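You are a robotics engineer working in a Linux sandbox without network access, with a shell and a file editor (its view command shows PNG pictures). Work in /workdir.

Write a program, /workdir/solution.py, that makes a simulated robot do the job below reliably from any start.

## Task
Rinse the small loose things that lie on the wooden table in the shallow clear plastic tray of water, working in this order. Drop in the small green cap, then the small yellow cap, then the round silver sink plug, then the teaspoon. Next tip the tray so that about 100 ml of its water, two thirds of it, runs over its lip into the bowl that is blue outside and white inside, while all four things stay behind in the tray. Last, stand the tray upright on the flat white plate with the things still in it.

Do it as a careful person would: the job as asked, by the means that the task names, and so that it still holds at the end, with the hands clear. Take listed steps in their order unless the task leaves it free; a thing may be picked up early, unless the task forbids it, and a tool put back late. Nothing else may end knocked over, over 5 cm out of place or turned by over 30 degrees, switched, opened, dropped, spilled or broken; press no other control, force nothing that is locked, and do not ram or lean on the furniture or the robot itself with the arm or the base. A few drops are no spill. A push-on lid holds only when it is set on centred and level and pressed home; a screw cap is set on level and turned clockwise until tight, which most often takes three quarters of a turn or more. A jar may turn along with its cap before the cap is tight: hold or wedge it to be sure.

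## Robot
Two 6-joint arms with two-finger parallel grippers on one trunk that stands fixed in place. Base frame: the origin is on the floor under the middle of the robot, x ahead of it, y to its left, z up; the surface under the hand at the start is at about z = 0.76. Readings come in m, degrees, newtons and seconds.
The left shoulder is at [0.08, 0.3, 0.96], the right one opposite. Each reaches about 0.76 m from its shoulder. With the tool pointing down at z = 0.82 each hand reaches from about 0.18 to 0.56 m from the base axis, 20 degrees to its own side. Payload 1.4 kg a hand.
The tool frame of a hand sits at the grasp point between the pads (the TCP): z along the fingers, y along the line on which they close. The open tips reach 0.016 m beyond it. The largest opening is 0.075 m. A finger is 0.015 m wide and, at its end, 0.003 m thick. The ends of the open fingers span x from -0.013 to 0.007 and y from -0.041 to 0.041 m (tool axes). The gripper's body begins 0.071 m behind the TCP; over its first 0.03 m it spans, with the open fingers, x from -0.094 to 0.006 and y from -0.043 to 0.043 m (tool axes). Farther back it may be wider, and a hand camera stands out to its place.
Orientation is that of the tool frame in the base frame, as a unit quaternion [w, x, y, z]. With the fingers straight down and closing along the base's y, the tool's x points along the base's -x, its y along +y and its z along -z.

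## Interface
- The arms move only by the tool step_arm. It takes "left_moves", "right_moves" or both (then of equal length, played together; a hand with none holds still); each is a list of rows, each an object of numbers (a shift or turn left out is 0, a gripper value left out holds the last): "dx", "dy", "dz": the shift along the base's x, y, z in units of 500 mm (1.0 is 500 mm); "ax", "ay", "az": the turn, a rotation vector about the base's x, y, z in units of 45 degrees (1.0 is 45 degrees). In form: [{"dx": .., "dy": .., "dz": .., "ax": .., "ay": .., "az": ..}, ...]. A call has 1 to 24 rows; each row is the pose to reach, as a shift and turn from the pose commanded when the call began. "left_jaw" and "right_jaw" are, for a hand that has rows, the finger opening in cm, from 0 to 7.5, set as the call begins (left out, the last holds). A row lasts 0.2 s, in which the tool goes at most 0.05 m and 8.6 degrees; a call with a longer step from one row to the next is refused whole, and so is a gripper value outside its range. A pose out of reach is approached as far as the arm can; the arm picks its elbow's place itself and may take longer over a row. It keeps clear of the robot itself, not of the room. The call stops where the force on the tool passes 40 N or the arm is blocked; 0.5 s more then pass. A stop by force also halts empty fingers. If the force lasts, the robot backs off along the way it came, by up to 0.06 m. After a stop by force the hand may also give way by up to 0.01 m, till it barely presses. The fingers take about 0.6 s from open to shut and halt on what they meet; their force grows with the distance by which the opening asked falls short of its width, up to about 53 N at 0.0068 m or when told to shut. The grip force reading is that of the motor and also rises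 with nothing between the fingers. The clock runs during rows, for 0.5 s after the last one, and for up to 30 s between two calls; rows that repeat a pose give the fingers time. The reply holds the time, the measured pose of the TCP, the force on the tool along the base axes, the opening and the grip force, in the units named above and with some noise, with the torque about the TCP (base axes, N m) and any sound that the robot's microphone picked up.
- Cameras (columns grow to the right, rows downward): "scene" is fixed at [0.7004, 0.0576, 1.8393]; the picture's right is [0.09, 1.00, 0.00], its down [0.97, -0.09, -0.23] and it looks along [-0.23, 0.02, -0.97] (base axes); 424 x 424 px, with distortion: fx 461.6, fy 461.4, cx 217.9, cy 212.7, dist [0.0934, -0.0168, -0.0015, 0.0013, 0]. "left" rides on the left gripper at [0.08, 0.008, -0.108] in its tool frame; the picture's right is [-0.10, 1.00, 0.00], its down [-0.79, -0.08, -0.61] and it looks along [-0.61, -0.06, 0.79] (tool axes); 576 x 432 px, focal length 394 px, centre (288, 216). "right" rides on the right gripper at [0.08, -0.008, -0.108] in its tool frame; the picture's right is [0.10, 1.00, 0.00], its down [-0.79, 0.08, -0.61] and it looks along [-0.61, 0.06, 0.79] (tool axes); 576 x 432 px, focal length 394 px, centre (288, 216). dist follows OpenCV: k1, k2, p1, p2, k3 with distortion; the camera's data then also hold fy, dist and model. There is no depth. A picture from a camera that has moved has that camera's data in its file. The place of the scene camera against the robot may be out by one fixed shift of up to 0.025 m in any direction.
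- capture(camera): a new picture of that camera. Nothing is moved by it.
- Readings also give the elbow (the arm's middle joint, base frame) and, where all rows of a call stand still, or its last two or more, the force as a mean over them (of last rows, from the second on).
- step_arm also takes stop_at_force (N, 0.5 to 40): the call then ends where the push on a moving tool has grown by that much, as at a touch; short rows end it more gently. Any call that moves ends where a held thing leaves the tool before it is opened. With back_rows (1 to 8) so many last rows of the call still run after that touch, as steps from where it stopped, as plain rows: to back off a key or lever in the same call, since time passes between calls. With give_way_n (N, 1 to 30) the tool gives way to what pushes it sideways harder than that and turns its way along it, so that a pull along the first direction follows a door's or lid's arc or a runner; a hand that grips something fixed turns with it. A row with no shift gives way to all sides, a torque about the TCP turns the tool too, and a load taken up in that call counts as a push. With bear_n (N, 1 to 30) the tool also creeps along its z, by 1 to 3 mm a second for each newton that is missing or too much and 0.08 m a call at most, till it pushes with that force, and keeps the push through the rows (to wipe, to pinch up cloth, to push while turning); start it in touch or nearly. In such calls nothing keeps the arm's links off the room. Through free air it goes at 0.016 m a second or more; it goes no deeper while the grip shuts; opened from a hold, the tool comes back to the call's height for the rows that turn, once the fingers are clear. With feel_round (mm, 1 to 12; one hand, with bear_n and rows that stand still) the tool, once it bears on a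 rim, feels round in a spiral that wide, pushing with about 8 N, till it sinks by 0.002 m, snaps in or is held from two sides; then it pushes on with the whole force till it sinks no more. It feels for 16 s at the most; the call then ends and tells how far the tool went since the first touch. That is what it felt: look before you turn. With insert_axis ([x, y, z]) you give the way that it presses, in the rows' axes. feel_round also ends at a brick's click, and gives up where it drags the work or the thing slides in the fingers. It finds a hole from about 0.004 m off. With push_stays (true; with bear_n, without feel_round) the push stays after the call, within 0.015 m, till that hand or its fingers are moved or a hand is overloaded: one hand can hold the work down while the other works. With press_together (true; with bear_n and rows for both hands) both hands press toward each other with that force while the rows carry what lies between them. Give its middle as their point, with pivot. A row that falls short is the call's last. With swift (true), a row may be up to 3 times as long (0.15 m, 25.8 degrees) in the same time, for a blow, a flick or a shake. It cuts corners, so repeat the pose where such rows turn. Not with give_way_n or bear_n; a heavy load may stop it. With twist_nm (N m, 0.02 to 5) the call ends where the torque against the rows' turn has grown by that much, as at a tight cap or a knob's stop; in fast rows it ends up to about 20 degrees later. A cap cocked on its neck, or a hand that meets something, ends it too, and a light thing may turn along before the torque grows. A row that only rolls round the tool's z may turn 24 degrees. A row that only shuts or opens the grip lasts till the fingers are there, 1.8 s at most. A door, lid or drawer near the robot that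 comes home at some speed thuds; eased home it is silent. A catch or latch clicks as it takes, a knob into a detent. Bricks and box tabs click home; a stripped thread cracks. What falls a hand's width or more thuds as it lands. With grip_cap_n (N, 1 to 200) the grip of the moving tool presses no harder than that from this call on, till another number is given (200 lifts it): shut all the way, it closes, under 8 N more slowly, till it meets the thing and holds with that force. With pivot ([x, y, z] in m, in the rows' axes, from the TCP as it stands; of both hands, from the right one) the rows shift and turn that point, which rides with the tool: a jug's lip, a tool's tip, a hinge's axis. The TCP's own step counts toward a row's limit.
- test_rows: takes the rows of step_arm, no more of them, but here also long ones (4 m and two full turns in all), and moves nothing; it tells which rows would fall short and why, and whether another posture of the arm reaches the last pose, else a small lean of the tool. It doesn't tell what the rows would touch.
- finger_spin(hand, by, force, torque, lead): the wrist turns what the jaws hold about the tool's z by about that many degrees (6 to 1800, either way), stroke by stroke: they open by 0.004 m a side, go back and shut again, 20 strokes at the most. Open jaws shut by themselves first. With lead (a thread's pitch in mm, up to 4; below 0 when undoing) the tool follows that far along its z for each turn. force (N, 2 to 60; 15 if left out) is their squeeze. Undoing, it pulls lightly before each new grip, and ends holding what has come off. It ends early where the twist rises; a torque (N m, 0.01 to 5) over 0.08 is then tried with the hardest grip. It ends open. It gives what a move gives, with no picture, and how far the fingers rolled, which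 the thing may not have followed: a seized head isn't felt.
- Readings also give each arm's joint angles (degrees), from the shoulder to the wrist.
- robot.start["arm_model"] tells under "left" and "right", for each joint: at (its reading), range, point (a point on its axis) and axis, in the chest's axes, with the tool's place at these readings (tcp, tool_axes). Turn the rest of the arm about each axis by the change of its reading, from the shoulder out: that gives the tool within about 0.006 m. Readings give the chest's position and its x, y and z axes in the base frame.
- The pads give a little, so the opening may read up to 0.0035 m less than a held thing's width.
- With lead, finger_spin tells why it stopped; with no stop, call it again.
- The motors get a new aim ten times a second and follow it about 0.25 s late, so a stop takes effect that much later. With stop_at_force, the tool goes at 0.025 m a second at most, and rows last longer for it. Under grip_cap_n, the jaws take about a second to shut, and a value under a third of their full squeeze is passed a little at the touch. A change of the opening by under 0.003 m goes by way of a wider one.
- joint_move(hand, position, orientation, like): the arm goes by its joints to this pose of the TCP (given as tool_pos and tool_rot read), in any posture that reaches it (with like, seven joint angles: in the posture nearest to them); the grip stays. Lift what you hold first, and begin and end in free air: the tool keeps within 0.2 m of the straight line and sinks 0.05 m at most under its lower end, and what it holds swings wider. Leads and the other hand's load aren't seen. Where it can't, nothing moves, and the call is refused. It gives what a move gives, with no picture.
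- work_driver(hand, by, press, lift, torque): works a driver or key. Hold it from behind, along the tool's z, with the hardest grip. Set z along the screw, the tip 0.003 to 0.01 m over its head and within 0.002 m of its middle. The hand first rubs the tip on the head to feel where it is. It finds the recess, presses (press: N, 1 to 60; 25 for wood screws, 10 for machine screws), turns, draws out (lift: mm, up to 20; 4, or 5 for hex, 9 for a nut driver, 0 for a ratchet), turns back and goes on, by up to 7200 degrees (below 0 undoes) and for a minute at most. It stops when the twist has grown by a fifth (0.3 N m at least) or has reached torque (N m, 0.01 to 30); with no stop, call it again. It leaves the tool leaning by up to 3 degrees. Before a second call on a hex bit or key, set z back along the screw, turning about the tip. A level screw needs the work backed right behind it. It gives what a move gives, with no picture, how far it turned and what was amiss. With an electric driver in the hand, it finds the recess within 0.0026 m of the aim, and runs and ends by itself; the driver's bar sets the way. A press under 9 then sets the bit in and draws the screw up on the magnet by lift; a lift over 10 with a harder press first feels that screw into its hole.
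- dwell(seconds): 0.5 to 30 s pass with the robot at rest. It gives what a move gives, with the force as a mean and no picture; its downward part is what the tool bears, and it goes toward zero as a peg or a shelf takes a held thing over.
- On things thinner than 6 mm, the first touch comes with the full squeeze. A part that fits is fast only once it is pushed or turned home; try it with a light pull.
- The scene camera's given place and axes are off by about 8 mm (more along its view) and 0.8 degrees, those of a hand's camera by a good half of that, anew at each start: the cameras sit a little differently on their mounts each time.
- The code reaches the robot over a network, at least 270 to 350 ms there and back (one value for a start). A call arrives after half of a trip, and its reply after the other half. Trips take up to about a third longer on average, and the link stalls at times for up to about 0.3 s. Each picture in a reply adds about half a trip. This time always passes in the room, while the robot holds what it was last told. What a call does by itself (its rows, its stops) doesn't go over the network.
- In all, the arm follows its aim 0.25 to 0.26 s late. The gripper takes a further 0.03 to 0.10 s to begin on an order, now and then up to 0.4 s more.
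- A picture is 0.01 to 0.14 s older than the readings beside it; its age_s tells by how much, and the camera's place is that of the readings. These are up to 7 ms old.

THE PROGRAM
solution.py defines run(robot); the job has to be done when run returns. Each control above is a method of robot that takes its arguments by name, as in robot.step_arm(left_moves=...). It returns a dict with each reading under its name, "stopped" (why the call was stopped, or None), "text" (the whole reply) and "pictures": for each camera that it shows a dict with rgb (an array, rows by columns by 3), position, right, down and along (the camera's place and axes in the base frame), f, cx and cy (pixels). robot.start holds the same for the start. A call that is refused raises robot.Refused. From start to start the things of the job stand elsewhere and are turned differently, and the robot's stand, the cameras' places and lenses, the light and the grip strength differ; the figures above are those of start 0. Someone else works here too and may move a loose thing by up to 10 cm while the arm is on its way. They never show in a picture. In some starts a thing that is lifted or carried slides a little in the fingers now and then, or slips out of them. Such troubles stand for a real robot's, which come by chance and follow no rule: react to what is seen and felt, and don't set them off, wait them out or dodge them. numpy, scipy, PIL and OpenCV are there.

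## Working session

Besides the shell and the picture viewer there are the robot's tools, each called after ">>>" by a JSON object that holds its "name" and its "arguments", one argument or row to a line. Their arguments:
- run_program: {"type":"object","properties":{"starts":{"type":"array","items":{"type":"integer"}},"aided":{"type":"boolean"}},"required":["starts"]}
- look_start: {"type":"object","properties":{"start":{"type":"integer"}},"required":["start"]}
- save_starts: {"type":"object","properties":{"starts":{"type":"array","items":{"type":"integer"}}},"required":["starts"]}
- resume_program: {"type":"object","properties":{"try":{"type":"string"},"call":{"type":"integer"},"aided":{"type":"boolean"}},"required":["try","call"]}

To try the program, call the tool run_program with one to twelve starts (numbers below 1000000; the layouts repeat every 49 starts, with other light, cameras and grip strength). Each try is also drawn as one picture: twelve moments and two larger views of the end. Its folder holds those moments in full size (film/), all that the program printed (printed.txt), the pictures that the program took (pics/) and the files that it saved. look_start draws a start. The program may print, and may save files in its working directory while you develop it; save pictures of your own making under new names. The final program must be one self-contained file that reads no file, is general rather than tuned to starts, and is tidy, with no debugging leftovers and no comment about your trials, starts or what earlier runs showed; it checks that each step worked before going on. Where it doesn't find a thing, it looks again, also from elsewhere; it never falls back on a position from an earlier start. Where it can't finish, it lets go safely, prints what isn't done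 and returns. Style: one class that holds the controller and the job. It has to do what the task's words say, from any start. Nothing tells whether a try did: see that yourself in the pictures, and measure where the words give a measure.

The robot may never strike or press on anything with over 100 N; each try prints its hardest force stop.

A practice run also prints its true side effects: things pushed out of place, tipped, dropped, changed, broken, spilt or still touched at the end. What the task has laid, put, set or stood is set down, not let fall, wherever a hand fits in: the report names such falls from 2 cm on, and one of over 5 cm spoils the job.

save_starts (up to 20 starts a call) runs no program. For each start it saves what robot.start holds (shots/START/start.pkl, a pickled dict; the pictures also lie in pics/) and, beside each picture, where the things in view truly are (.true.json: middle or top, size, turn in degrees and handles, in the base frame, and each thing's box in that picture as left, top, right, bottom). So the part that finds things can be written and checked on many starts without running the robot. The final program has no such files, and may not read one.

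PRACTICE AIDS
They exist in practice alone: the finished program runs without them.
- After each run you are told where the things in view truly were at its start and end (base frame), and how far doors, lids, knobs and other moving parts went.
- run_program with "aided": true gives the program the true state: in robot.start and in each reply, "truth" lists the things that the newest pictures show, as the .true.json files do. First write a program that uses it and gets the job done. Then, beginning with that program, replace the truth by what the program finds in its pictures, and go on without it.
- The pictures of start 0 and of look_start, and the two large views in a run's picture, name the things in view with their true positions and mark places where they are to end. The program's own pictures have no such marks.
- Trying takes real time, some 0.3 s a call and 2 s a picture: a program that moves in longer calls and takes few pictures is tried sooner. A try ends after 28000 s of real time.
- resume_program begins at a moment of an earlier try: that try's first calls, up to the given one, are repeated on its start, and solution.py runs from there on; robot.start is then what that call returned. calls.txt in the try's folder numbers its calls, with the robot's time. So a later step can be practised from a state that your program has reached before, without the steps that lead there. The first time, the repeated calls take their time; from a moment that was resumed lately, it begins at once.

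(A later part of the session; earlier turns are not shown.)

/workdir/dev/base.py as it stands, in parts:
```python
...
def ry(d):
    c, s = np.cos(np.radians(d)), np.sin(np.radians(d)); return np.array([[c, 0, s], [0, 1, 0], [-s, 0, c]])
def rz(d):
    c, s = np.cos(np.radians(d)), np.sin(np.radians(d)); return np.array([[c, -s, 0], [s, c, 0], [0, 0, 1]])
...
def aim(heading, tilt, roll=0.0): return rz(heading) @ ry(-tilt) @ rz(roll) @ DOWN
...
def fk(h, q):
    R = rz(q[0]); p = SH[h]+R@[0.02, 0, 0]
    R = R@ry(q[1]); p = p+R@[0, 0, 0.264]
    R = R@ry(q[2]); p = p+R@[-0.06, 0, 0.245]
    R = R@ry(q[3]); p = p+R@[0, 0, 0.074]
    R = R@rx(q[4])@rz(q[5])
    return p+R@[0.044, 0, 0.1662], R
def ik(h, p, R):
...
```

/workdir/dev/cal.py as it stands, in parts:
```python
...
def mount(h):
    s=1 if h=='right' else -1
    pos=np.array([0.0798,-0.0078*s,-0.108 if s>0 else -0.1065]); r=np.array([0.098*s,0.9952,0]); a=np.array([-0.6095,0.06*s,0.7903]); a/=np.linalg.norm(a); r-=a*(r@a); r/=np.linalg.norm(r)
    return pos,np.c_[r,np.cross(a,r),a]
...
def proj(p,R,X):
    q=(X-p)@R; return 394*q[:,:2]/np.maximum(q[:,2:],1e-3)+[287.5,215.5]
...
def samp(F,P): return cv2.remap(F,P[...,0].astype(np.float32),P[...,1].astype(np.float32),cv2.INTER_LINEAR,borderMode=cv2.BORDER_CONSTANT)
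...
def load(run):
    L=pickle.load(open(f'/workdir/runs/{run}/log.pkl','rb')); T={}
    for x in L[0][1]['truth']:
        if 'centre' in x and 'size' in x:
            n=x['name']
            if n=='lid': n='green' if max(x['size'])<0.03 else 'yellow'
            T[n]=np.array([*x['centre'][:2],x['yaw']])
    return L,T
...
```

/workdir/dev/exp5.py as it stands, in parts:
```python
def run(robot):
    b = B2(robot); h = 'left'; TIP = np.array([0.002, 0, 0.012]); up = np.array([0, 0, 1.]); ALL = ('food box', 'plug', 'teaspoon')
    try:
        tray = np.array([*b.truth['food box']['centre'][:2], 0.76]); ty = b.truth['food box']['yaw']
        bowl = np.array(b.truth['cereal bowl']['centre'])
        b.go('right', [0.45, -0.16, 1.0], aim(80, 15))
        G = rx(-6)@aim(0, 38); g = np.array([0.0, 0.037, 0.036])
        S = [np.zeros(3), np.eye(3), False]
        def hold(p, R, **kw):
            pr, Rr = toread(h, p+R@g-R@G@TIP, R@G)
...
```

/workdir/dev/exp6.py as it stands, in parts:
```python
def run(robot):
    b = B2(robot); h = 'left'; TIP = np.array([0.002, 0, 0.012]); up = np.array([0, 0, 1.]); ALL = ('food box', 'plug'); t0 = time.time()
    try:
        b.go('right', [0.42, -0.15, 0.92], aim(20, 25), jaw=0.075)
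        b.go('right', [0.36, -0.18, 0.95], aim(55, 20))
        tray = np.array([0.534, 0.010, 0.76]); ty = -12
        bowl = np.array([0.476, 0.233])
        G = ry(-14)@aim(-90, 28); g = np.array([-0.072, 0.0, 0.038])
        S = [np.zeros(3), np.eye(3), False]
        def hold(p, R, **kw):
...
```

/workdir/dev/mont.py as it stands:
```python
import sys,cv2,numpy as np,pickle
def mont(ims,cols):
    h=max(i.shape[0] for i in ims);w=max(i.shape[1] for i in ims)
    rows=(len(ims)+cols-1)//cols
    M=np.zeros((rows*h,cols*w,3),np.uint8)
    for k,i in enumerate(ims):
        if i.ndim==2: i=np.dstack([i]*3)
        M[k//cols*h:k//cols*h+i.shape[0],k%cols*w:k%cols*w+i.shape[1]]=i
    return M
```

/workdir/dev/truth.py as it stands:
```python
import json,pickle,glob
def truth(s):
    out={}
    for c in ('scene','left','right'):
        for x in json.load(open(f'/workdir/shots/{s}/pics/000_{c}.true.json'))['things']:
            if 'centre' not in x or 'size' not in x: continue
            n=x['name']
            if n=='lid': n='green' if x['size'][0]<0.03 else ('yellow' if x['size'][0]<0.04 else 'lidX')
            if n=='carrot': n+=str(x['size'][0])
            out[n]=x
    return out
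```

View /workdir/dev/m.png

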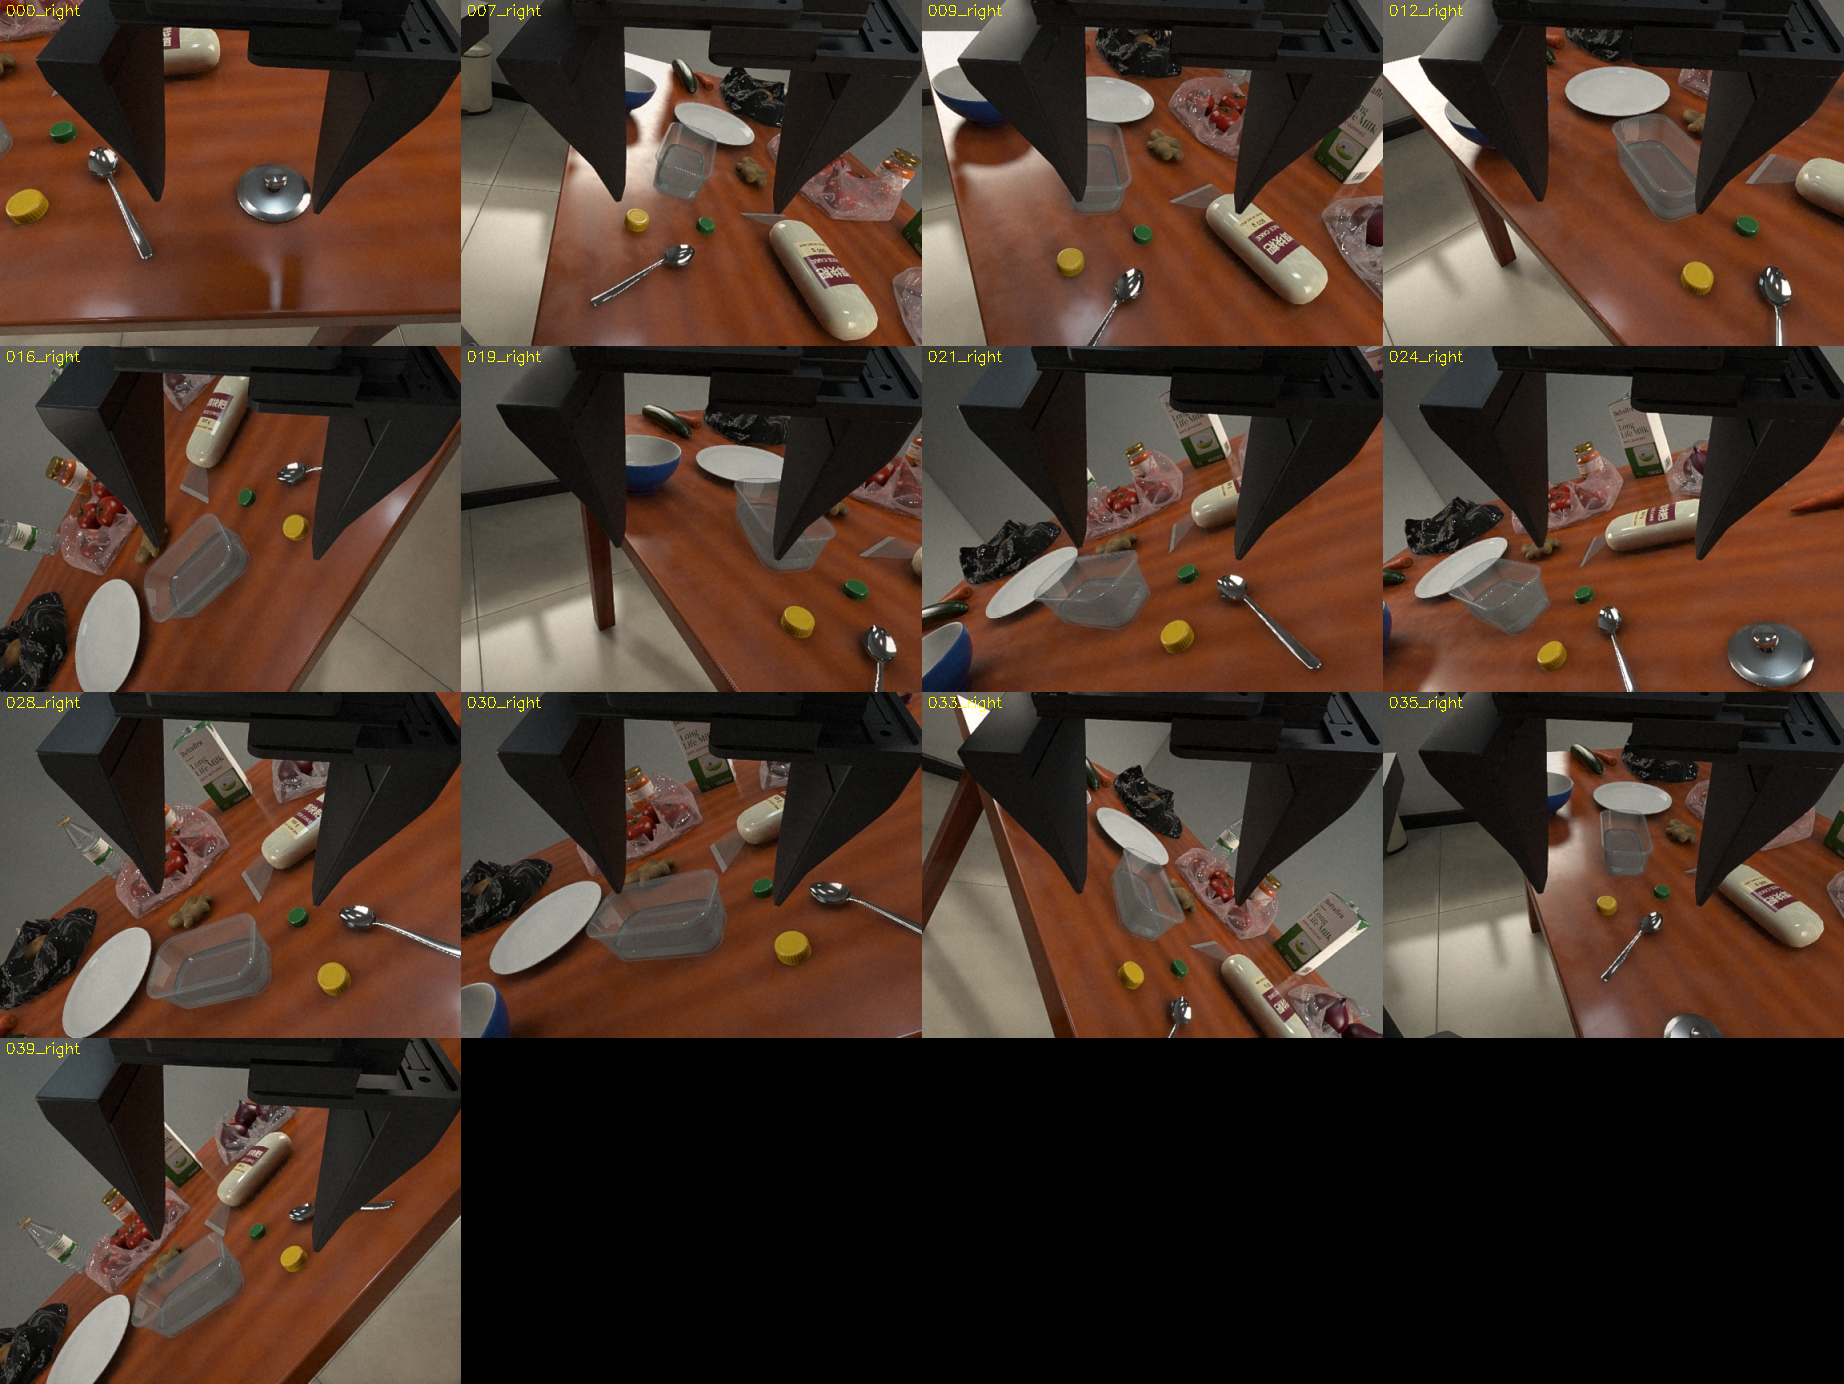

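```bash
cd /workdir/dev; cp /tmp/c2.py c2.py; time python3 c2.py; cat > shape.py <<'E'
from cal import *
np.set_printoptions(linewidth=200,suppress=True,precision=4)
D=pickle.load(open('cal.pkl','rb')); runs=sorted({k[0] for k in D}); TT={r:load(r)[1] for r in runs}
def rr(a,b,r,z):
    t=np.radians(np.concatenate([np.linspace(k,k+90,7) for k in(0,90,180,270)])); sx=np.repeat([1,-1,-1,1],7); sy=np.repeat([1,1,-1,-1],7)
    return np.c_[sx*(a-r)+r*np.cos(t),sy*(b-r)+r*np.sin(t),np.full(28,z)]
def tray(x): return np.vstack([rr(*x[:4]/1000),rr(*x[4:8]/1000)])
def place(X,t,d): return X@rz(t[2]+d[2]).T+[t[0]+d[0]/1000,t[1]+d[1]/1000,0.76]
def hullw(uv,n=80):
    i=cv2.convexHull(uv.astype(np.float32),returnPoints=False)[:,0]; j=np.roll(i,-1); e=uv[j]-uv[i]; l=np.linalg.norm(e,axis=1); c=np.r_[0,np.cumsum(l)]
    s=(np.arange(n)+.5)/n*c[-1]; k=np.searchsorted(c,s)-1; f=(s-c[k])/l[k]; W=np.zeros((n,len(uv))); W[np.arange(n),i[k]]=1-f; W[np.arange(n),j[k]]=f
    return W,np.c_[e[k,1],-e[k,0]]/l[k,None]
x=np.r_[81,45,25,60,65,29,15,1,np.zeros(12)]; x0=x.copy()
for it,L in enumerate((6,5,3,3)):
    O=[]
    for (run,h),V in D.items():
        for v in V:
            f=cv2.GaussianBlur(v['c']['rgb'].astype(np.float32),(0,0),0.8); F=f[...,2]-0.3*f[...,0]; free=(cv2.erode(f.max(2),np.ones((5,5)))>60).astype(np.float32)
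            k=runs.index(run); X=place(tray(x),TT[run]['food box'],x[8+3*k:11+3*k])
            if ((X-v['p'])@v['R'])[:,2].min()<0.05: continue
            W,nn=hullw(proj(v['p'],v['R'],X)); u=proj(v['p'],v['R'],W@X)
            s=np.arange(-L,L+.01,0.25); P=u[:,None]+nn[:,None]*s[None,:,None]
            e=samp(F,P-nn[:,None])-samp(F,P+nn[:,None]); kk=e.argmax(1); m=(samp(free,P).min(1)>0.99)&(e.max(1)>10)&(kk>0)&(kk<len(s)-1)
            if m.sum()>10: O.append((k,v,W[m],(u+nn*s[kk][:,None])[m],nn[m]))
    def res(x):
        XS=[place(tray(x),TT[r]['food box'],x[8+3*k:11+3*k]) for k,r in enumerate(runs)]
        return np.concatenate([((proj(v['p'],v['R'],W@XS[k])-U)*N).sum(1) for k,v,W,U,N in O]+[(x-x0)/3])
    o=least_squares(res,x,loss='cauchy',f_scale=0.7); x=o.x; print(np.round(x,1),np.median(abs(o.fun)),len(O))
# spoon: rectified crops at several heights
ims=[]
for (run,h),V in D.items():
    if h!='right' or run[-2:] not in('30','17'): continue
    t=TT[run]['teaspoon']
    for v in V:
        c=np.array([t[0],t[1],0.767]); d=v['p']-c; dist=np.linalg.norm(d); d/=dist; u=rz(t[2])[:,0]; w=np.cross(d,u); w/=np.linalg.norm(w)
        if w[2]<0: w=-w
        A,B=np.meshgrid(np.arange(-80,80,0.333),np.arange(22,-22,-0.333)); X=c+A.reshape(-1,1)*u/1000+B.reshape(-1,1)*w/1000
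        uv=proj(v['p'],v['R'],X).reshape(*A.shape,2); im=samp(v['c']['rgb'],uv)[...,::-1].copy()
        if (im.max(2)<50).mean()>0.15: continue
        for a in range(-70,71,10): cv2.line(im,(240+3*a,125),(240+3*a,132),(0,255,0))
        cv2.line(im,(0,66),(20,66),(0,255,0));cv2.line(im,(460,66),(480,66),(0,255,0))
        cv2.putText(im,'wz %.2f du %.2f'%(w[2],d@u),(5,12),0,0.4,(0,255,255)); ims.append(im)
cv2.imwrite('m.png',mont(ims[:15],3))
E
python3 shape.py
```

```text
median px 0.3911035125155622 g [ 0.    0.07  0.04  0.21 -0.12  0.46  0.   -0.01  0.06  0.03  0.24  0.42]
shape {'green': [-0.8, -0.5], 'yellow': [-0.6, -0.3], 'plug': [-0.4, 1.5], 'cereal bowl': [0.2, -0.4], 'side plate': [0.5, -0.6]}
start0 r [-0.7 -0.9  1.3 -5.1 -0.8 -4. ] [ 1.2 -1.2  0.7] [ 0.3  0.3 -1.5] [-16.9   8.    5.9  -0.4  -0.5]
start0 l [ 0.4 -0.2  0.2  3.6 -0.1 -1.4] [-0.1 -2.  -5.3] [-0.3 -0.3 -0.2] [16.9 -2.1 -1.9 -0.  -0.6]
start6 r [-0.2 -0.2  0.7 -1.9  0.1 -1.3] [-4.8 -1.7 -0.5] [ 0.4 -0.1 -0.1] [-3.   3.1  2.4 -0.  -0.9]
start6 l [ 0.3 -0.3  1.  -3.6 -0.1 -0.8] [-4.5  0.9  2.6] [-0.1 -0.5 -0.6] [-11.2  -1.2   4.7  -0.2  -1.1]
start17 r [-0.9 -0.4  0.7 -0.8 -3.6  2.3] [-1.8  6.   3.3] [-0.1 -0.3 -0.4] [ 0.2 -3.   0.8 -0.6 -0.9]
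start17 l [ 0.8 -0.1  0.4  0.2  1.9  1.7] [-4.5  2.9 -1.1] [-0.  -0.7 -0. ] [ 3.6 -2.3  0.2 -0.1 -0.7]
start30 r [-0.9 -1.1  0.8 -2.5 -2.6  4.8] [ 6.4  4.3 -7.2] [ 0.1 -0.1  1. ] [-6.5 -4.4  4.1 -0.1 -0.1]
start30 l [ 0.1 -0.5  1.2 -0.2  0.1  1. ] [ 5.   3.2 -6. ] [-0.2 -0.5 -0.2] [ 3.6 -2.4  1.8 -0.  -1. ]
per view TCP mm / tool deg / px [0.68 0.91 1.31 0.27 0.09 0.13 0.22]
[[ 0.   6.4  5.2  0.5  0.1  0. ]
 [ 0.  10.4  4.9  0.5 -0.  -0. ]
 [ 0.   8.7  5.2  0.7  0.1  0. ]
 [ 0.   8.8  5.5  0.8  0.1 -0. ]
 [ 0.   8.9  5.6  0.8  0.  -0. ]
 [ 0.   9.5  5.2  0.5  0.2 -0. ]
 [ 0.   5.6  5.1  0.6  0.2 -0. ]
 [ 0.   8.5  5.3  0.7  0.2 -0. ]
 [ 0.   6.5  5.   0.3  0.2 -0. ]
 [ 0.   7.2  5.3  0.8 -0.1  0. ]
 [ 0.  11.7  4.8  0.2  0.1  0. ]
 [ 0.   2.5  5.4  0.7 -0.2  0. ]
 [ 0.   9.5  5.2  0.5  0.1  0. ]
 [ 0.   6.   4.8  0.1  0.1  0. ]
 [ 0.   6.2  5.1  0.4  0.   0. ]
 [ 0.  10.   5.   0.3 -0.1  0. ]]
[81.  45.2 26.9 59.9 73.5 34.  21.7  5.7 -0.4  0.4 -0.4 -0.1  0.3  0.3 -0.2  0.2  0.5 -0.3 -0.  -0.5] 0.742274295322983 122
[81.  45.1 27.3 60.  73.  34.  19.9  5.5 -0.7  0.4 -0.5 -0.2  0.4  0.3 -0.2  0.2  0.3 -0.8 -0.  -0.6] 0.793451935541168 123
[81.1 45.1 27.2 59.9 72.6 32.4 17.   4.4 -0.6  0.4 -0.4 -0.1  0.4  0.2 -0.1  0.3  0.4 -0.6  0.2 -0.6] 0.5861895684685707 122
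[81.  45.1 27.  59.9 72.3 31.7 15.8  3.8 -0.5  0.4 -0.4  0.   0.4  0.2 -0.1  0.2  0.4 -0.6  0.2 -0.5] 0.5428540875695909 122
real	0m30.897s
user	0m25.545s
sys	0m0.778s
```

View /workdir/dev/m.png

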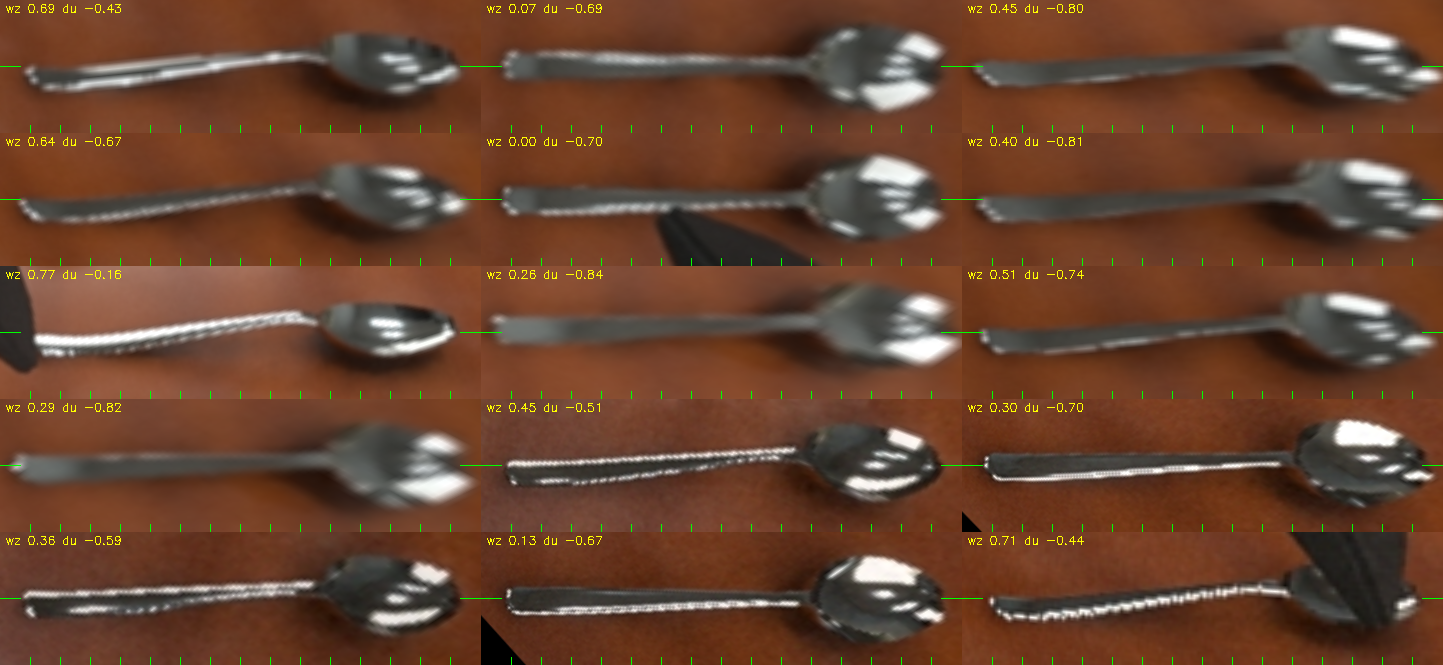

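```bash
cd /workdir/dev; cat > tips.py <<'E'
from cal import *
np.set_printoptions(linewidth=200,suppress=True,precision=4)
ims=[]
for h in('right','left'):
    A=[];C=[]
    for s in range(40):
        c=pickle.load(open(f'../shots/{s}/start.pkl','rb'))['pictures'][h]; f=cv2.GaussianBlur(c['rgb'].astype(np.float32),(0,0),0.7); m=f.max(2)
        tips=[];cr=[]
        for u0 in(185,392):
            best=None
            bg=np.median(m[120:160,u0-30:u0+30]); lab,_=ndi.label(m<(bg+35)/2)
            k=lab[255,u0-25 if u0<288 else u0+25]; ys,xs=np.nonzero(lab[:260,u0-60:u0+60]==k)
            if k==0 or ys.min()<120 or bg<90: break
            top=ys.min(); u=xs[ys<=top+1].mean()+u0-60
            if (ys<=top+10).sum()>130: break
            tips.append((u,top-0.5+0.5)); cr.append(np.clip((cv2.getRectSubPix(m,(100,100),(u+0.5,top+30.5))-35)/(bg-35),0,1))
        if len(tips)==2: A.append(tips);C.append(cr)
    A=np.array(A); print(h,len(A),A.mean(0),A.std(0))
    mp,mR=mount(h); d=np.concatenate([(A-[287.5,215.5])/394,np.ones((len(A),2,1))],2)@mR.T
    # tips share x,z; 0.0375+0.0012 either side
    out=[]
    for a,b in d:
        t=np.linalg.lstsq(np.c_[-a,b],[0,2*0.0387,0],rcond=None)[0]; out.append(mp+(a*t[0]+b*t[1])/2)
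    out=np.array(out); print('tip',out.mean(0),out.std(0))
    for i in(0,1):
        M=np.median([c[i] for c in C],0); ims.append(cv2.resize((M*255).astype(np.uint8),None,fx=4,fy=4))
        for dv in(1,3,6,10,15,20,25,30,40):
            row=M[19+dv]; xs=np.arange(0,99,0.1); k=xs[np.interp(xs,np.arange(100),row)<0.5]
            P=[]
            for u in(k.min(),k.max()):
                r=mR@np.r_[(A.mean(0)[i]+[u-49,dv]-[287.5,215.5])/394,1]; P.append((mp+r*(-0.002-mp[0])/r[0])[1:]*1000)
            print(h,i,dv,np.round([k.min()-49,k.max()-49],1),np.round(P,1).tolist())
cv2.imwrite('m.png',mont(ims,4))
E
python3 tips.py; cd ..; python3 - <<'E'
import sys; sys.path.insert(0,'dev')
from mont import *
ims=[cv2.resize(cv2.imread(f'runs/007_start6/pics/{n}_left.png')[::-1,::-1][60:280,150:370],None,fx=3,fy=3,interpolation=cv2.INTER_CUBIC) for n in('073','077')]
ims.append(cv2.resize(cv2.imread('runs/010_start6/pics/063_left.png')[::-1,::-1][100:320,190:410],None,fx=3,fy=3,interpolation=cv2.INTER_CUBIC))
cv2.imwrite('dev/m.png',(255*(mont(ims,3)/255)**0.6).astype(np.uint8))
E
```

```text
right 8 [[182.7888 164.    ]
 [389.1591 181.125 ]] [[7.8037 5.099 ]
 [8.2791 4.7021]]
tip [ 0.0027 -0.0002  0.0181] [0.0018 0.003  0.0026]
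right 0 1 [-3.1  3.4] [[-41.7, 24.7], [-39.3, 25.1]]
right 0 3 [-4.8  5. ] [[-42.1, 23.2], [-38.4, 23.8]]
right 0 6 [-7.2  5.2] [[-42.5, 20.9], [-37.9, 21.6]]
right 0 10 [-10.5   5.4] [[-43.0, 17.9], [-37.3, 18.8]]
right 0 15 [-14.6   5.9] [[-43.7, 14.3], [-36.5, 15.5]]
right 0 20 [-18.7   6.3] [[-44.3, 10.9], [-35.7, 12.2]]
right 0 25 [-23.    6.4] [[-45.0, 7.6], [-35.0, 9.1]]
right 0 30 [-27.    6.2] [[-45.6, 4.4], [-34.5, 6.0]]
right 0 40 [-35.3   5. ] [[-46.7, -1.6], [-33.8, 0.1]]
right 1 1 [-3.8  3.4] [[39.6, 24.9], [42.7, 25.3]]
right 1 3 [-4.8  4.9] [[38.9, 23.3], [43.0, 23.9]]
right 1 6 [-5.5  7.1] [[38.2, 21.0], [43.4, 21.8]]
right 1 10 [-6.8  9.8] [[37.1, 18.1], [43.9, 19.1]]
right 1 15 [-8.3 13.1] [[35.8, 14.6], [44.4, 15.8]]
right 1 20 [-9.7 16.5] [[34.6, 11.1], [44.9, 12.6]]
right 1 25 [-10.4  19.9] [[33.8, 7.9], [45.5, 9.5]]
right 1 30 [-10.4  23.3] [[33.2, 4.8], [46.0, 6.5]]
right 1 40 [-10.9  30.1] [[31.9, -1.1], [47.0, 0.7]]
left 4 [[167.7888 170.25  ]
 [389.2159 158.25  ]] [[24.94   11.211 ]
 [ 7.773   2.4875]]
tip [ 0.0099 -0.0024  0.0134] [0.0082 0.0041 0.0093]
left 0 1 [-3.4  3.7] [[-52.6, 36.8], [-49.4, 36.2]]
left 0 3 [-5.   4.7] [[-52.9, 35.2], [-48.6, 34.5]]
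left 0 6 [-7.1  5.7] [[-53.2, 32.9], [-47.5, 32.0]]
left 0 10 [-9.9  6.9] [[-53.6, 29.9], [-46.3, 28.8]]
left 0 15 [-13.4   8.3] [[-54.1, 26.2], [-44.8, 24.9]]
left 0 20 [-17.1   9.9] [[-54.6, 22.7], [-43.3, 21.1]]
left 0 25 [-20.6  10.9] [[-55.0, 19.3], [-42.1, 17.5]]
left 0 30 [-24.4  11.2] [[-55.6, 16.1], [-41.2, 14.1]]
left 0 40 [-31.2  11.4] [[-56.3, 9.8], [-39.7, 7.7]]
left 1 1 [-3.3  3.1] [[39.1, 31.1], [41.5, 30.7]]
left 1 3 [-4.9  4.9] [[38.2, 29.7], [41.9, 29.1]]
left 1 6 [-5.1  7.3] [[37.7, 27.5], [42.3, 26.7]]
left 1 10 [-5.3 10.5] [[37.0, 24.5], [42.8, 23.6]]
left 1 15 [-5.5 14.4] [[36.3, 21.0], [43.5, 19.9]]
left 1 20 [-5.8 18.5] [[35.5, 17.6], [44.1, 16.3]]
left 1 25 [-5.9 22.7] [[34.9, 14.3], [44.8, 12.8]]
left 1 30 [-5.4 26.8] [[34.4, 11.1], [45.4, 9.5]]
left 1 40 [-4.2 35.4] [[33.7, 5.0], [46.7, 3.2]]
```

View /workdir/dev/m.png

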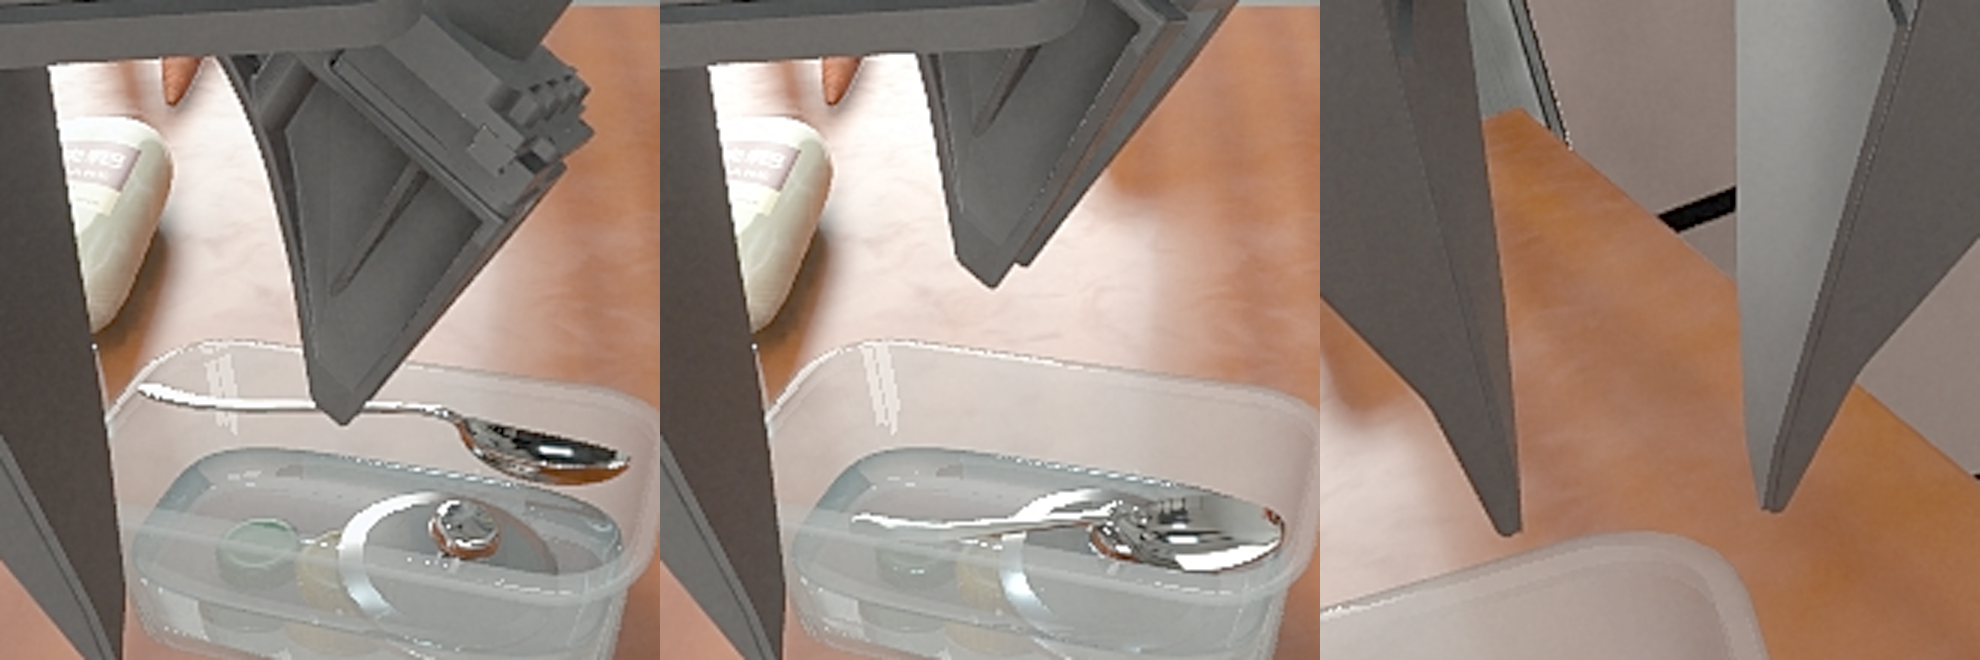

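```bash
cd /workdir/dev; cat > sag.py <<'E'
from base import *
np.set_printoptions(linewidth=200,suppress=True,precision=2)
L=pickle.load(open('../runs/010_start6/log.pkl','rb')); h='left'
G = ry(-11)@aim(-90, 28); g = np.array([-0.072, 0.0, 0.038]); com=np.array([0.002,0,0.012])+G.T@(np.array([-0.005,0,0.015])-g)
for i,(t,r,c) in enumerate(L):
    if h+'_tool_pos' not in r or c is None: continue
    q=r[h+'_tool_rot']; R=Rot.from_quat([*q[1:],q[0]]).as_matrix(); qr=ik(h,r[h+'_tool_pos'],R)
    def z(q): p,R=fk(h,q); return (p+R@com)[2]
    arm=-np.array([(z(qr+e*0.01)-z(qr))/np.radians(0.01) for e in np.eye(6)])
    print(i,r['t'],qr.round(),qr-ik(h,*c[h]),arm,r[h+'_opening'])
E
python3 sag.py; cat > /tmp/t.py <<'E'
import sys; sys.path.insert(0,'/workdir/dev')
from truth import *
import numpy as np
for s in range(40):
    T=truth(s); o='%2d'%s
    for n in('green','plug','teaspoon','food box','cereal bowl','side plate'):
        if n not in T: o+=' | '+n+' ?'; continue
        c=T[n]['centre']; o+=' | %.2f %5.2f'%tuple(c[:2])+(' %4d'%T[n]['yaw'] if n in('teaspoon','food box') else '')+(' rR %.2f'%np.hypot(c[0]-.06,c[1]+.3) if n in('teaspoon','food box') else '')+(' rL %.2f'%np.hypot(c[0]-.06,c[1]-.3) if n in('side plate','food box') else '')
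    print(o)
E
python3 /tmp/t.py
```

```text
1 92.2 [-16.  46.  51.  79.  13.  64.] [ 0.   -0.    0.03 -0.03  0.    0.  ] [-0.    0.49  0.3   0.05  0.03 -0.01] 0.075
2 94.6 [-16.  46.  51.  79.  13.  64.] [ 0.   -0.    0.03 -0.03  0.    0.  ] [-0.    0.49  0.3   0.05  0.03 -0.01] 0.075
3 96.9 [-31.  37.  83.  42.  23.  72.] [ 0.    1.32 -0.83  0.57 -0.21  0.18] [-0.    0.53  0.37  0.13 -0.01 -0.04] 0.0283
5 100.2 [-31.  42.  90.  29.  23.  72.] [ 0.07 -0.01 -1.13  1.03 -0.03  0.43] [-0.    0.54  0.36  0.14 -0.01 -0.04] 0.0283
6 101.4 [-31.  42.  90.  28.  22.  72.] [ 0.04  0.18 -1.37  1.11 -0.31  0.72] [-0.    0.53  0.36  0.13 -0.01 -0.04] 0.0283
7 102.6 [-31.  42.  91.  28.  23.  72.] [ 0.06  0.34 -1.19  0.99 -0.04  0.95] [-0.    0.53  0.35  0.13 -0.01 -0.04] 0.0283
9 104.7 [-31.  42.  91.  28.  23.  72.] [ 0.06  0.48 -1.22  0.81  0.13  1.  ] [-0.    0.53  0.35  0.13 -0.01 -0.04] 0.0122
10 106.8 [-31.  42.  91.  27.  23.  71.] [ 0.03  0.4  -1.    0.51  0.22  0.59] [-0.    0.53  0.35  0.13 -0.01 -0.04] 0.0064
12 110.5 [-31.  41.  88.  37.  23.  71.] [ 0.01  2.83  0.44  2.05  0.51 -0.19] [-0.    0.51  0.34  0.11 -0.01 -0.03] 0.0062
13 113.2 [-31.  39.  87.  36.  23.  71.] [ 0.    2.88  0.21  3.02  0.33 -0.3 ] [-0.    0.53  0.37  0.13 -0.01 -0.04] 0.0062
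15 116.1 [-30.  35.  79.  46.  23.  72.] [ 0.07  2.74  0.22  2.62  0.29 -0.04] [-0.    0.54  0.39  0.14 -0.01 -0.04] 0.0062
16 119.8 [-37.  23.  97.  30.   1.  28.] [ 0.3   2.41 -0.08  2.27  2.09  0.12] [-0.    0.46  0.36  0.12  0.07 -0.04] 0.0062
17 123.6 [-37.  26.  91.  40. -20. -13.] [-0.3   0.33  1.33 -0.29  2.51  0.08] [-0.    0.39  0.28  0.03  0.11 -0.04] 0.0062
19 126.9 [-30.  24.  91.  41.  -7. -13.] [-0.29  1.87  0.88 -0.44  1.2  -0.11] [-0.    0.4   0.29  0.04  0.06 -0.03] 0.0062
20 130.0 [-22.  19.  92.  41.  10. -13.] [-0.24  1.94  0.8   0.24  0.35 -0.17] [-0.    0.4   0.31  0.06  0.01 -0.01] 0.0062
23 136.6 [-16.  18.  93.  42.  23. -13.] [-0.07  1.55  1.15  0.55  0.32  0.06] [-0.    0.4   0.32  0.07 -0.03  0.  ] 0.0062
24 137.6 [-16.  18.  93.  42.  23. -13.] [-0.07  1.56  1.11  0.58  0.32  0.06] [-0.    0.4   0.32  0.07 -0.03  0.  ] 0.0062
27 143.5 [-11.  18.  92.  42.  31. -13.] [-0.15  1.12  1.35  0.28 -0.33  0.08] [-0.    0.4   0.32  0.06 -0.06  0.01] 0.0062
30 148.9 [ -8.  18.  90.  44.  39. -12.] [-0.28  0.32  1.29  0.01 -0.77  0.3 ] [-0.    0.39  0.31  0.06 -0.08  0.02] 0.006
34 154.3 [-22.  19.  91.  43.  12. -13.] [0.14 0.36 0.87 0.16 0.95 0.24] [-0.    0.4   0.32  0.07 -0.   -0.01] 0.006
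35 158.0 [-36.  28.  89.  43. -20. -13.] [ 0.22  0.22  0.92 -0.18  2.13  0.16] [-0.    0.39  0.26  0.02  0.11 -0.04] 0.006
36 161.2 [-33.  35.  80.  38.  -4.  23.] [-0.23  0.51  0.34  1.33  1.18 -0.64] [-0.    0.5   0.34  0.09  0.08 -0.04] 0.006
 0 | 0.57 -0.01 | 0.49 -0.20 | 0.61 -0.13  -96 rR 0.57 | 0.53  0.11  -22 rR 0.62 rL 0.50 | 0.46  0.30 | 0.68  0.33 rL 0.62
 1 | 0.62 -0.06 | 0.51 -0.21 | 0.59 -0.25   90 rR 0.53 | 0.57  0.05  161 rR 0.62 rL 0.57 | 0.50  0.26 | 0.73  0.28 rL 0.67
 2 | 0.67 -0.11 | 0.51 -0.21 | 0.67 -0.27  -35 rR 0.61 | 0.53  0.03   10 rR 0.58 rL 0.55 | 0.56  0.22 | 0.78  0.23 rL 0.72
 3 | 0.62 -0.11 | 0.53 -0.34 | 0.62 -0.28   78 rR 0.56 | 0.52  0.08  -97 rR 0.60 rL 0.51 | 0.49  0.29 | 0.73  0.23 rL 0.67
 4 | 0.62 -0.06 | 0.49 -0.28 | 0.64 -0.17  -88 rR 0.60 | 0.50  0.11 -107 rR 0.60 rL 0.48 | 0.48  0.34 | 0.73  0.28 rL 0.67
 5 | 0.62 -0.16 | 0.50 -0.31 | 0.65 -0.33  107 rR 0.59 | 0.51 -0.02   99 rR 0.53 rL 0.55 | 0.53  0.26 | 0.73  0.18 rL 0.68
 6 | 0.57 -0.11 | 0.52 -0.29 | 0.63 -0.17  -90 rR 0.58 | 0.54  0.01  -11 rR 0.57 rL 0.56 | 0.48  0.23 | 0.68  0.23 rL 0.62
 7 | 0.62 -0.06 | 0.51 -0.28 | 0.67 -0.21  -86 rR 0.62 | 0.51  0.07  -78 rR 0.58 rL 0.50 | 0.53  0.32 | 0.73  0.28 rL 0.67
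 8 | 0.67 -0.11 | 0.62 -0.25 | 0.71 -0.22   92 rR 0.66 | 0.55  0.01  -18 rR 0.58 rL 0.57 | 0.55  0.25 | 0.78  0.23 rL 0.72
 9 | 0.62  0.04 | 0.49 -0.20 | 0.61 -0.12   99 rR 0.58 | 0.50  0.22  178 rR 0.68 rL 0.45 | 0.48  0.38 | 0.73  0.38 rL 0.67
10 | 0.67 -0.11 | 0.52 -0.21 | 0.67 -0.29  -97 rR 0.61 | 0.55  0.08  171 rR 0.62 rL 0.54 | 0.58  0.28 | 0.78  0.23 rL 0.72
11 | 0.62 -0.06 | 0.49 -0.23 | 0.61 -0.01  177 rR 0.62 | 0.52  0.11  -17 rR 0.62 rL 0.50 | 0.50  0.32 | 0.73  0.28 rL 0.67
12 | 0.62 -0.06 | 0.49 -0.20 | 0.62 -0.20  137 rR 0.56 | 0.54  0.10   15 rR 0.62 rL 0.52 | 0.49  0.28 | 0.73  0.28 rL 0.67
13 | 0.57 -0.11 | 0.44 -0.18 | 0.57 -0.26  124 rR 0.51 | 0.53  0.03   33 rR 0.58 rL 0.55 | 0.49  0.25 | 0.68  0.23 rL 0.62
14 | 0.62 -0.11 | 0.53 -0.29 | 0.51 -0.17   -6 rR 0.47 | 0.52  0.04  -25 rR 0.58 rL 0.53 | 0.54  0.21 | 0.73  0.23 rL 0.67
15 | 0.62 -0.06 | 0.49 -0.15 | 0.61 -0.20  -57 rR 0.56 | 0.57  0.07  -30 rR 0.63 rL 0.56 | 0.51  0.26 | 0.73  0.28 rL 0.67
16 | 0.57 -0.06 | 0.44 -0.26 | 0.56 -0.15  -28 rR 0.52 | 0.50  0.10  -90 rR 0.59 rL 0.48 | 0.47  0.35 | 0.68  0.28 rL 0.62
17 | 0.62 -0.06 | 0.53 -0.26 | 0.58 -0.14    0 rR 0.55 | 0.53  0.09  -58 rR 0.61 rL 0.51 | 0.51  0.34 | 0.73  0.28 rL 0.67
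18 | 0.67 -0.11 | 0.52 -0.28 | 0.67 -0.23 -124 rR 0.61 | 0.54  0.01    2 rR 0.57 rL 0.56 | 0.58  0.23 | 0.78  0.23 rL 0.72
19 | 0.52 -0.06 | 0.38 -0.17 | 0.47 -0.24   80 rR 0.42 | 0.54  0.07   86 rR 0.61 rL 0.54 | 0.41  0.25 | 0.63  0.28 rL 0.57
20 | 0.57 -0.11 | 0.42 -0.28 | 0.59 -0.23  -95 rR 0.54 | 0.53  0.02  164 rR 0.57 rL 0.55 | 0.45  0.24 | 0.67  0.22 rL 0.62
21 | 0.62 -0.06 | 0.47 -0.15 | 0.60 -0.25 -138 rR 0.54 | 0.57  0.04 -162 rR 0.62 rL 0.58 | 0.51  0.26 | 0.73  0.28 rL 0.67
22 | 0.57 -0.06 | 0.43 -0.25 | 0.58 -0.19 -106 rR 0.53 | 0.54  0.05  151 rR 0.59 rL 0.54 | 0.45  0.23 | 0.68  0.28 rL 0.62
23 | 0.62 -0.06 | 0.51 -0.25 | 0.63 -0.19  -62 rR 0.58 | 0.53  0.08  -52 rR 0.60 rL 0.52 | 0.50  0.29 | 0.73  0.28 rL 0.67
24 | 0.67 -0.01 | 0.52 -0.25 | 0.64 -0.12 -101 rR 0.61 | 0.55  0.15 -152 rR 0.67 rL 0.51 | 0.54  0.36 | 0.79  0.33 rL 0.73
25 | 0.62 -0.06 | 0.50 -0.27 | 0.61 -0.13 -169 rR 0.57 | 0.53  0.04   -7 rR 0.58 rL 0.53 | 0.50  0.24 | 0.73  0.28 rL 0.67
26 | 0.62 -0.06 | 0.52 -0.15 | 0.62 -0.25  -99 rR 0.56 | 0.61  0.03 -176 rR 0.65 rL 0.61 | 0.50  0.23 | 0.73  0.28 rL 0.67
27 | 0.62 -0.06 | 0.45 -0.26 | 0.58 -0.21  -77 rR 0.52 | 0.60  0.04   -9 rR 0.63 rL 0.60 | 0.51  0.25 | 0.73  0.28 rL 0.67
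28 | 0.62 -0.06 | 0.46 -0.25 | 0.61 -0.25   -5 rR 0.56 | 0.56  0.05 -155 rR 0.61 rL 0.56 | 0.51  0.28 | 0.73  0.27 rL 0.67
29 | 0.62 -0.16 | 0.47 -0.30 | 0.60 -0.33 -142 rR 0.54 | 0.53  0.07 -159 rR 0.60 rL 0.52 | 0.49  0.29 | 0.73  0.18 rL 0.68
30 | 0.57 -0.11 | 0.48 -0.34 | 0.48 -0.19   30 rR 0.43 | 0.56  0.02 -110 rR 0.59 rL 0.57 | 0.45  0.25 | 0.68  0.23 rL 0.62
31 | 0.62 -0.16 | 0.46 -0.31 | 0.61 -0.35  102 rR 0.55 | 0.57 -0.04 -173 rR 0.58 rL 0.61 | 0.48  0.29 | 0.73  0.17 rL 0.68
32 | 0.62 -0.06 | 0.47 -0.27 | 0.57 -0.14  157 rR 0.53 | 0.59  0.07  119 rR 0.65 rL 0.58 | 0.51  0.28 | 0.73  0.28 rL 0.67
33 | 0.62 -0.11 | 0.50 -0.24 | 0.62 -0.28  119 rR 0.56 | 0.54  0.01  -20 rR 0.57 rL 0.56 | 0.50  0.33 | 0.73  0.23 rL 0.68
34 | 0.62 -0.06 | 0.51 -0.29 | 0.63 -0.27   69 rR 0.57 | 0.50  0.07   90 rR 0.58 rL 0.50 | 0.50  0.32 | 0.73  0.28 rL 0.67
35 | 0.57 -0.06 | 0.41 -0.25 | 0.55 -0.16    6 rR 0.51 | 0.55  0.02  178 rR 0.58 rL 0.56 | 0.46  0.37 | 0.68  0.28 rL 0.62
36 | 0.62 -0.11 | 0.47 -0.24 | 0.59 -0.30  106 rR 0.53 | 0.56  0.05  176 rR 0.61 rL 0.56 | 0.50  0.22 | 0.73  0.23 rL 0.67
37 | 0.57 -0.06 | 0.41 -0.21 | 0.57 -0.17  -43 rR 0.53 | 0.52  0.07  149 rR 0.59 rL 0.51 | 0.44  0.30 | 0.68  0.28 rL 0.62
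38 | 0.62 -0.06 | 0.61 -0.14 | 0.61 -0.28 -140 rR 0.55 | 0.51  0.15  -18 rR 0.64 rL 0.47 | 0.53  0.40 | 0.73  0.28 rL 0.67
39 | 0.62 -0.16 | 0.56 -0.34 | 0.59 -0.23  -18 rR 0.54 | 0.56 -0.04 -161 rR 0.57 rL 0.61 | 0.50  0.14 | 0.73  0.18 rL 0.68
```

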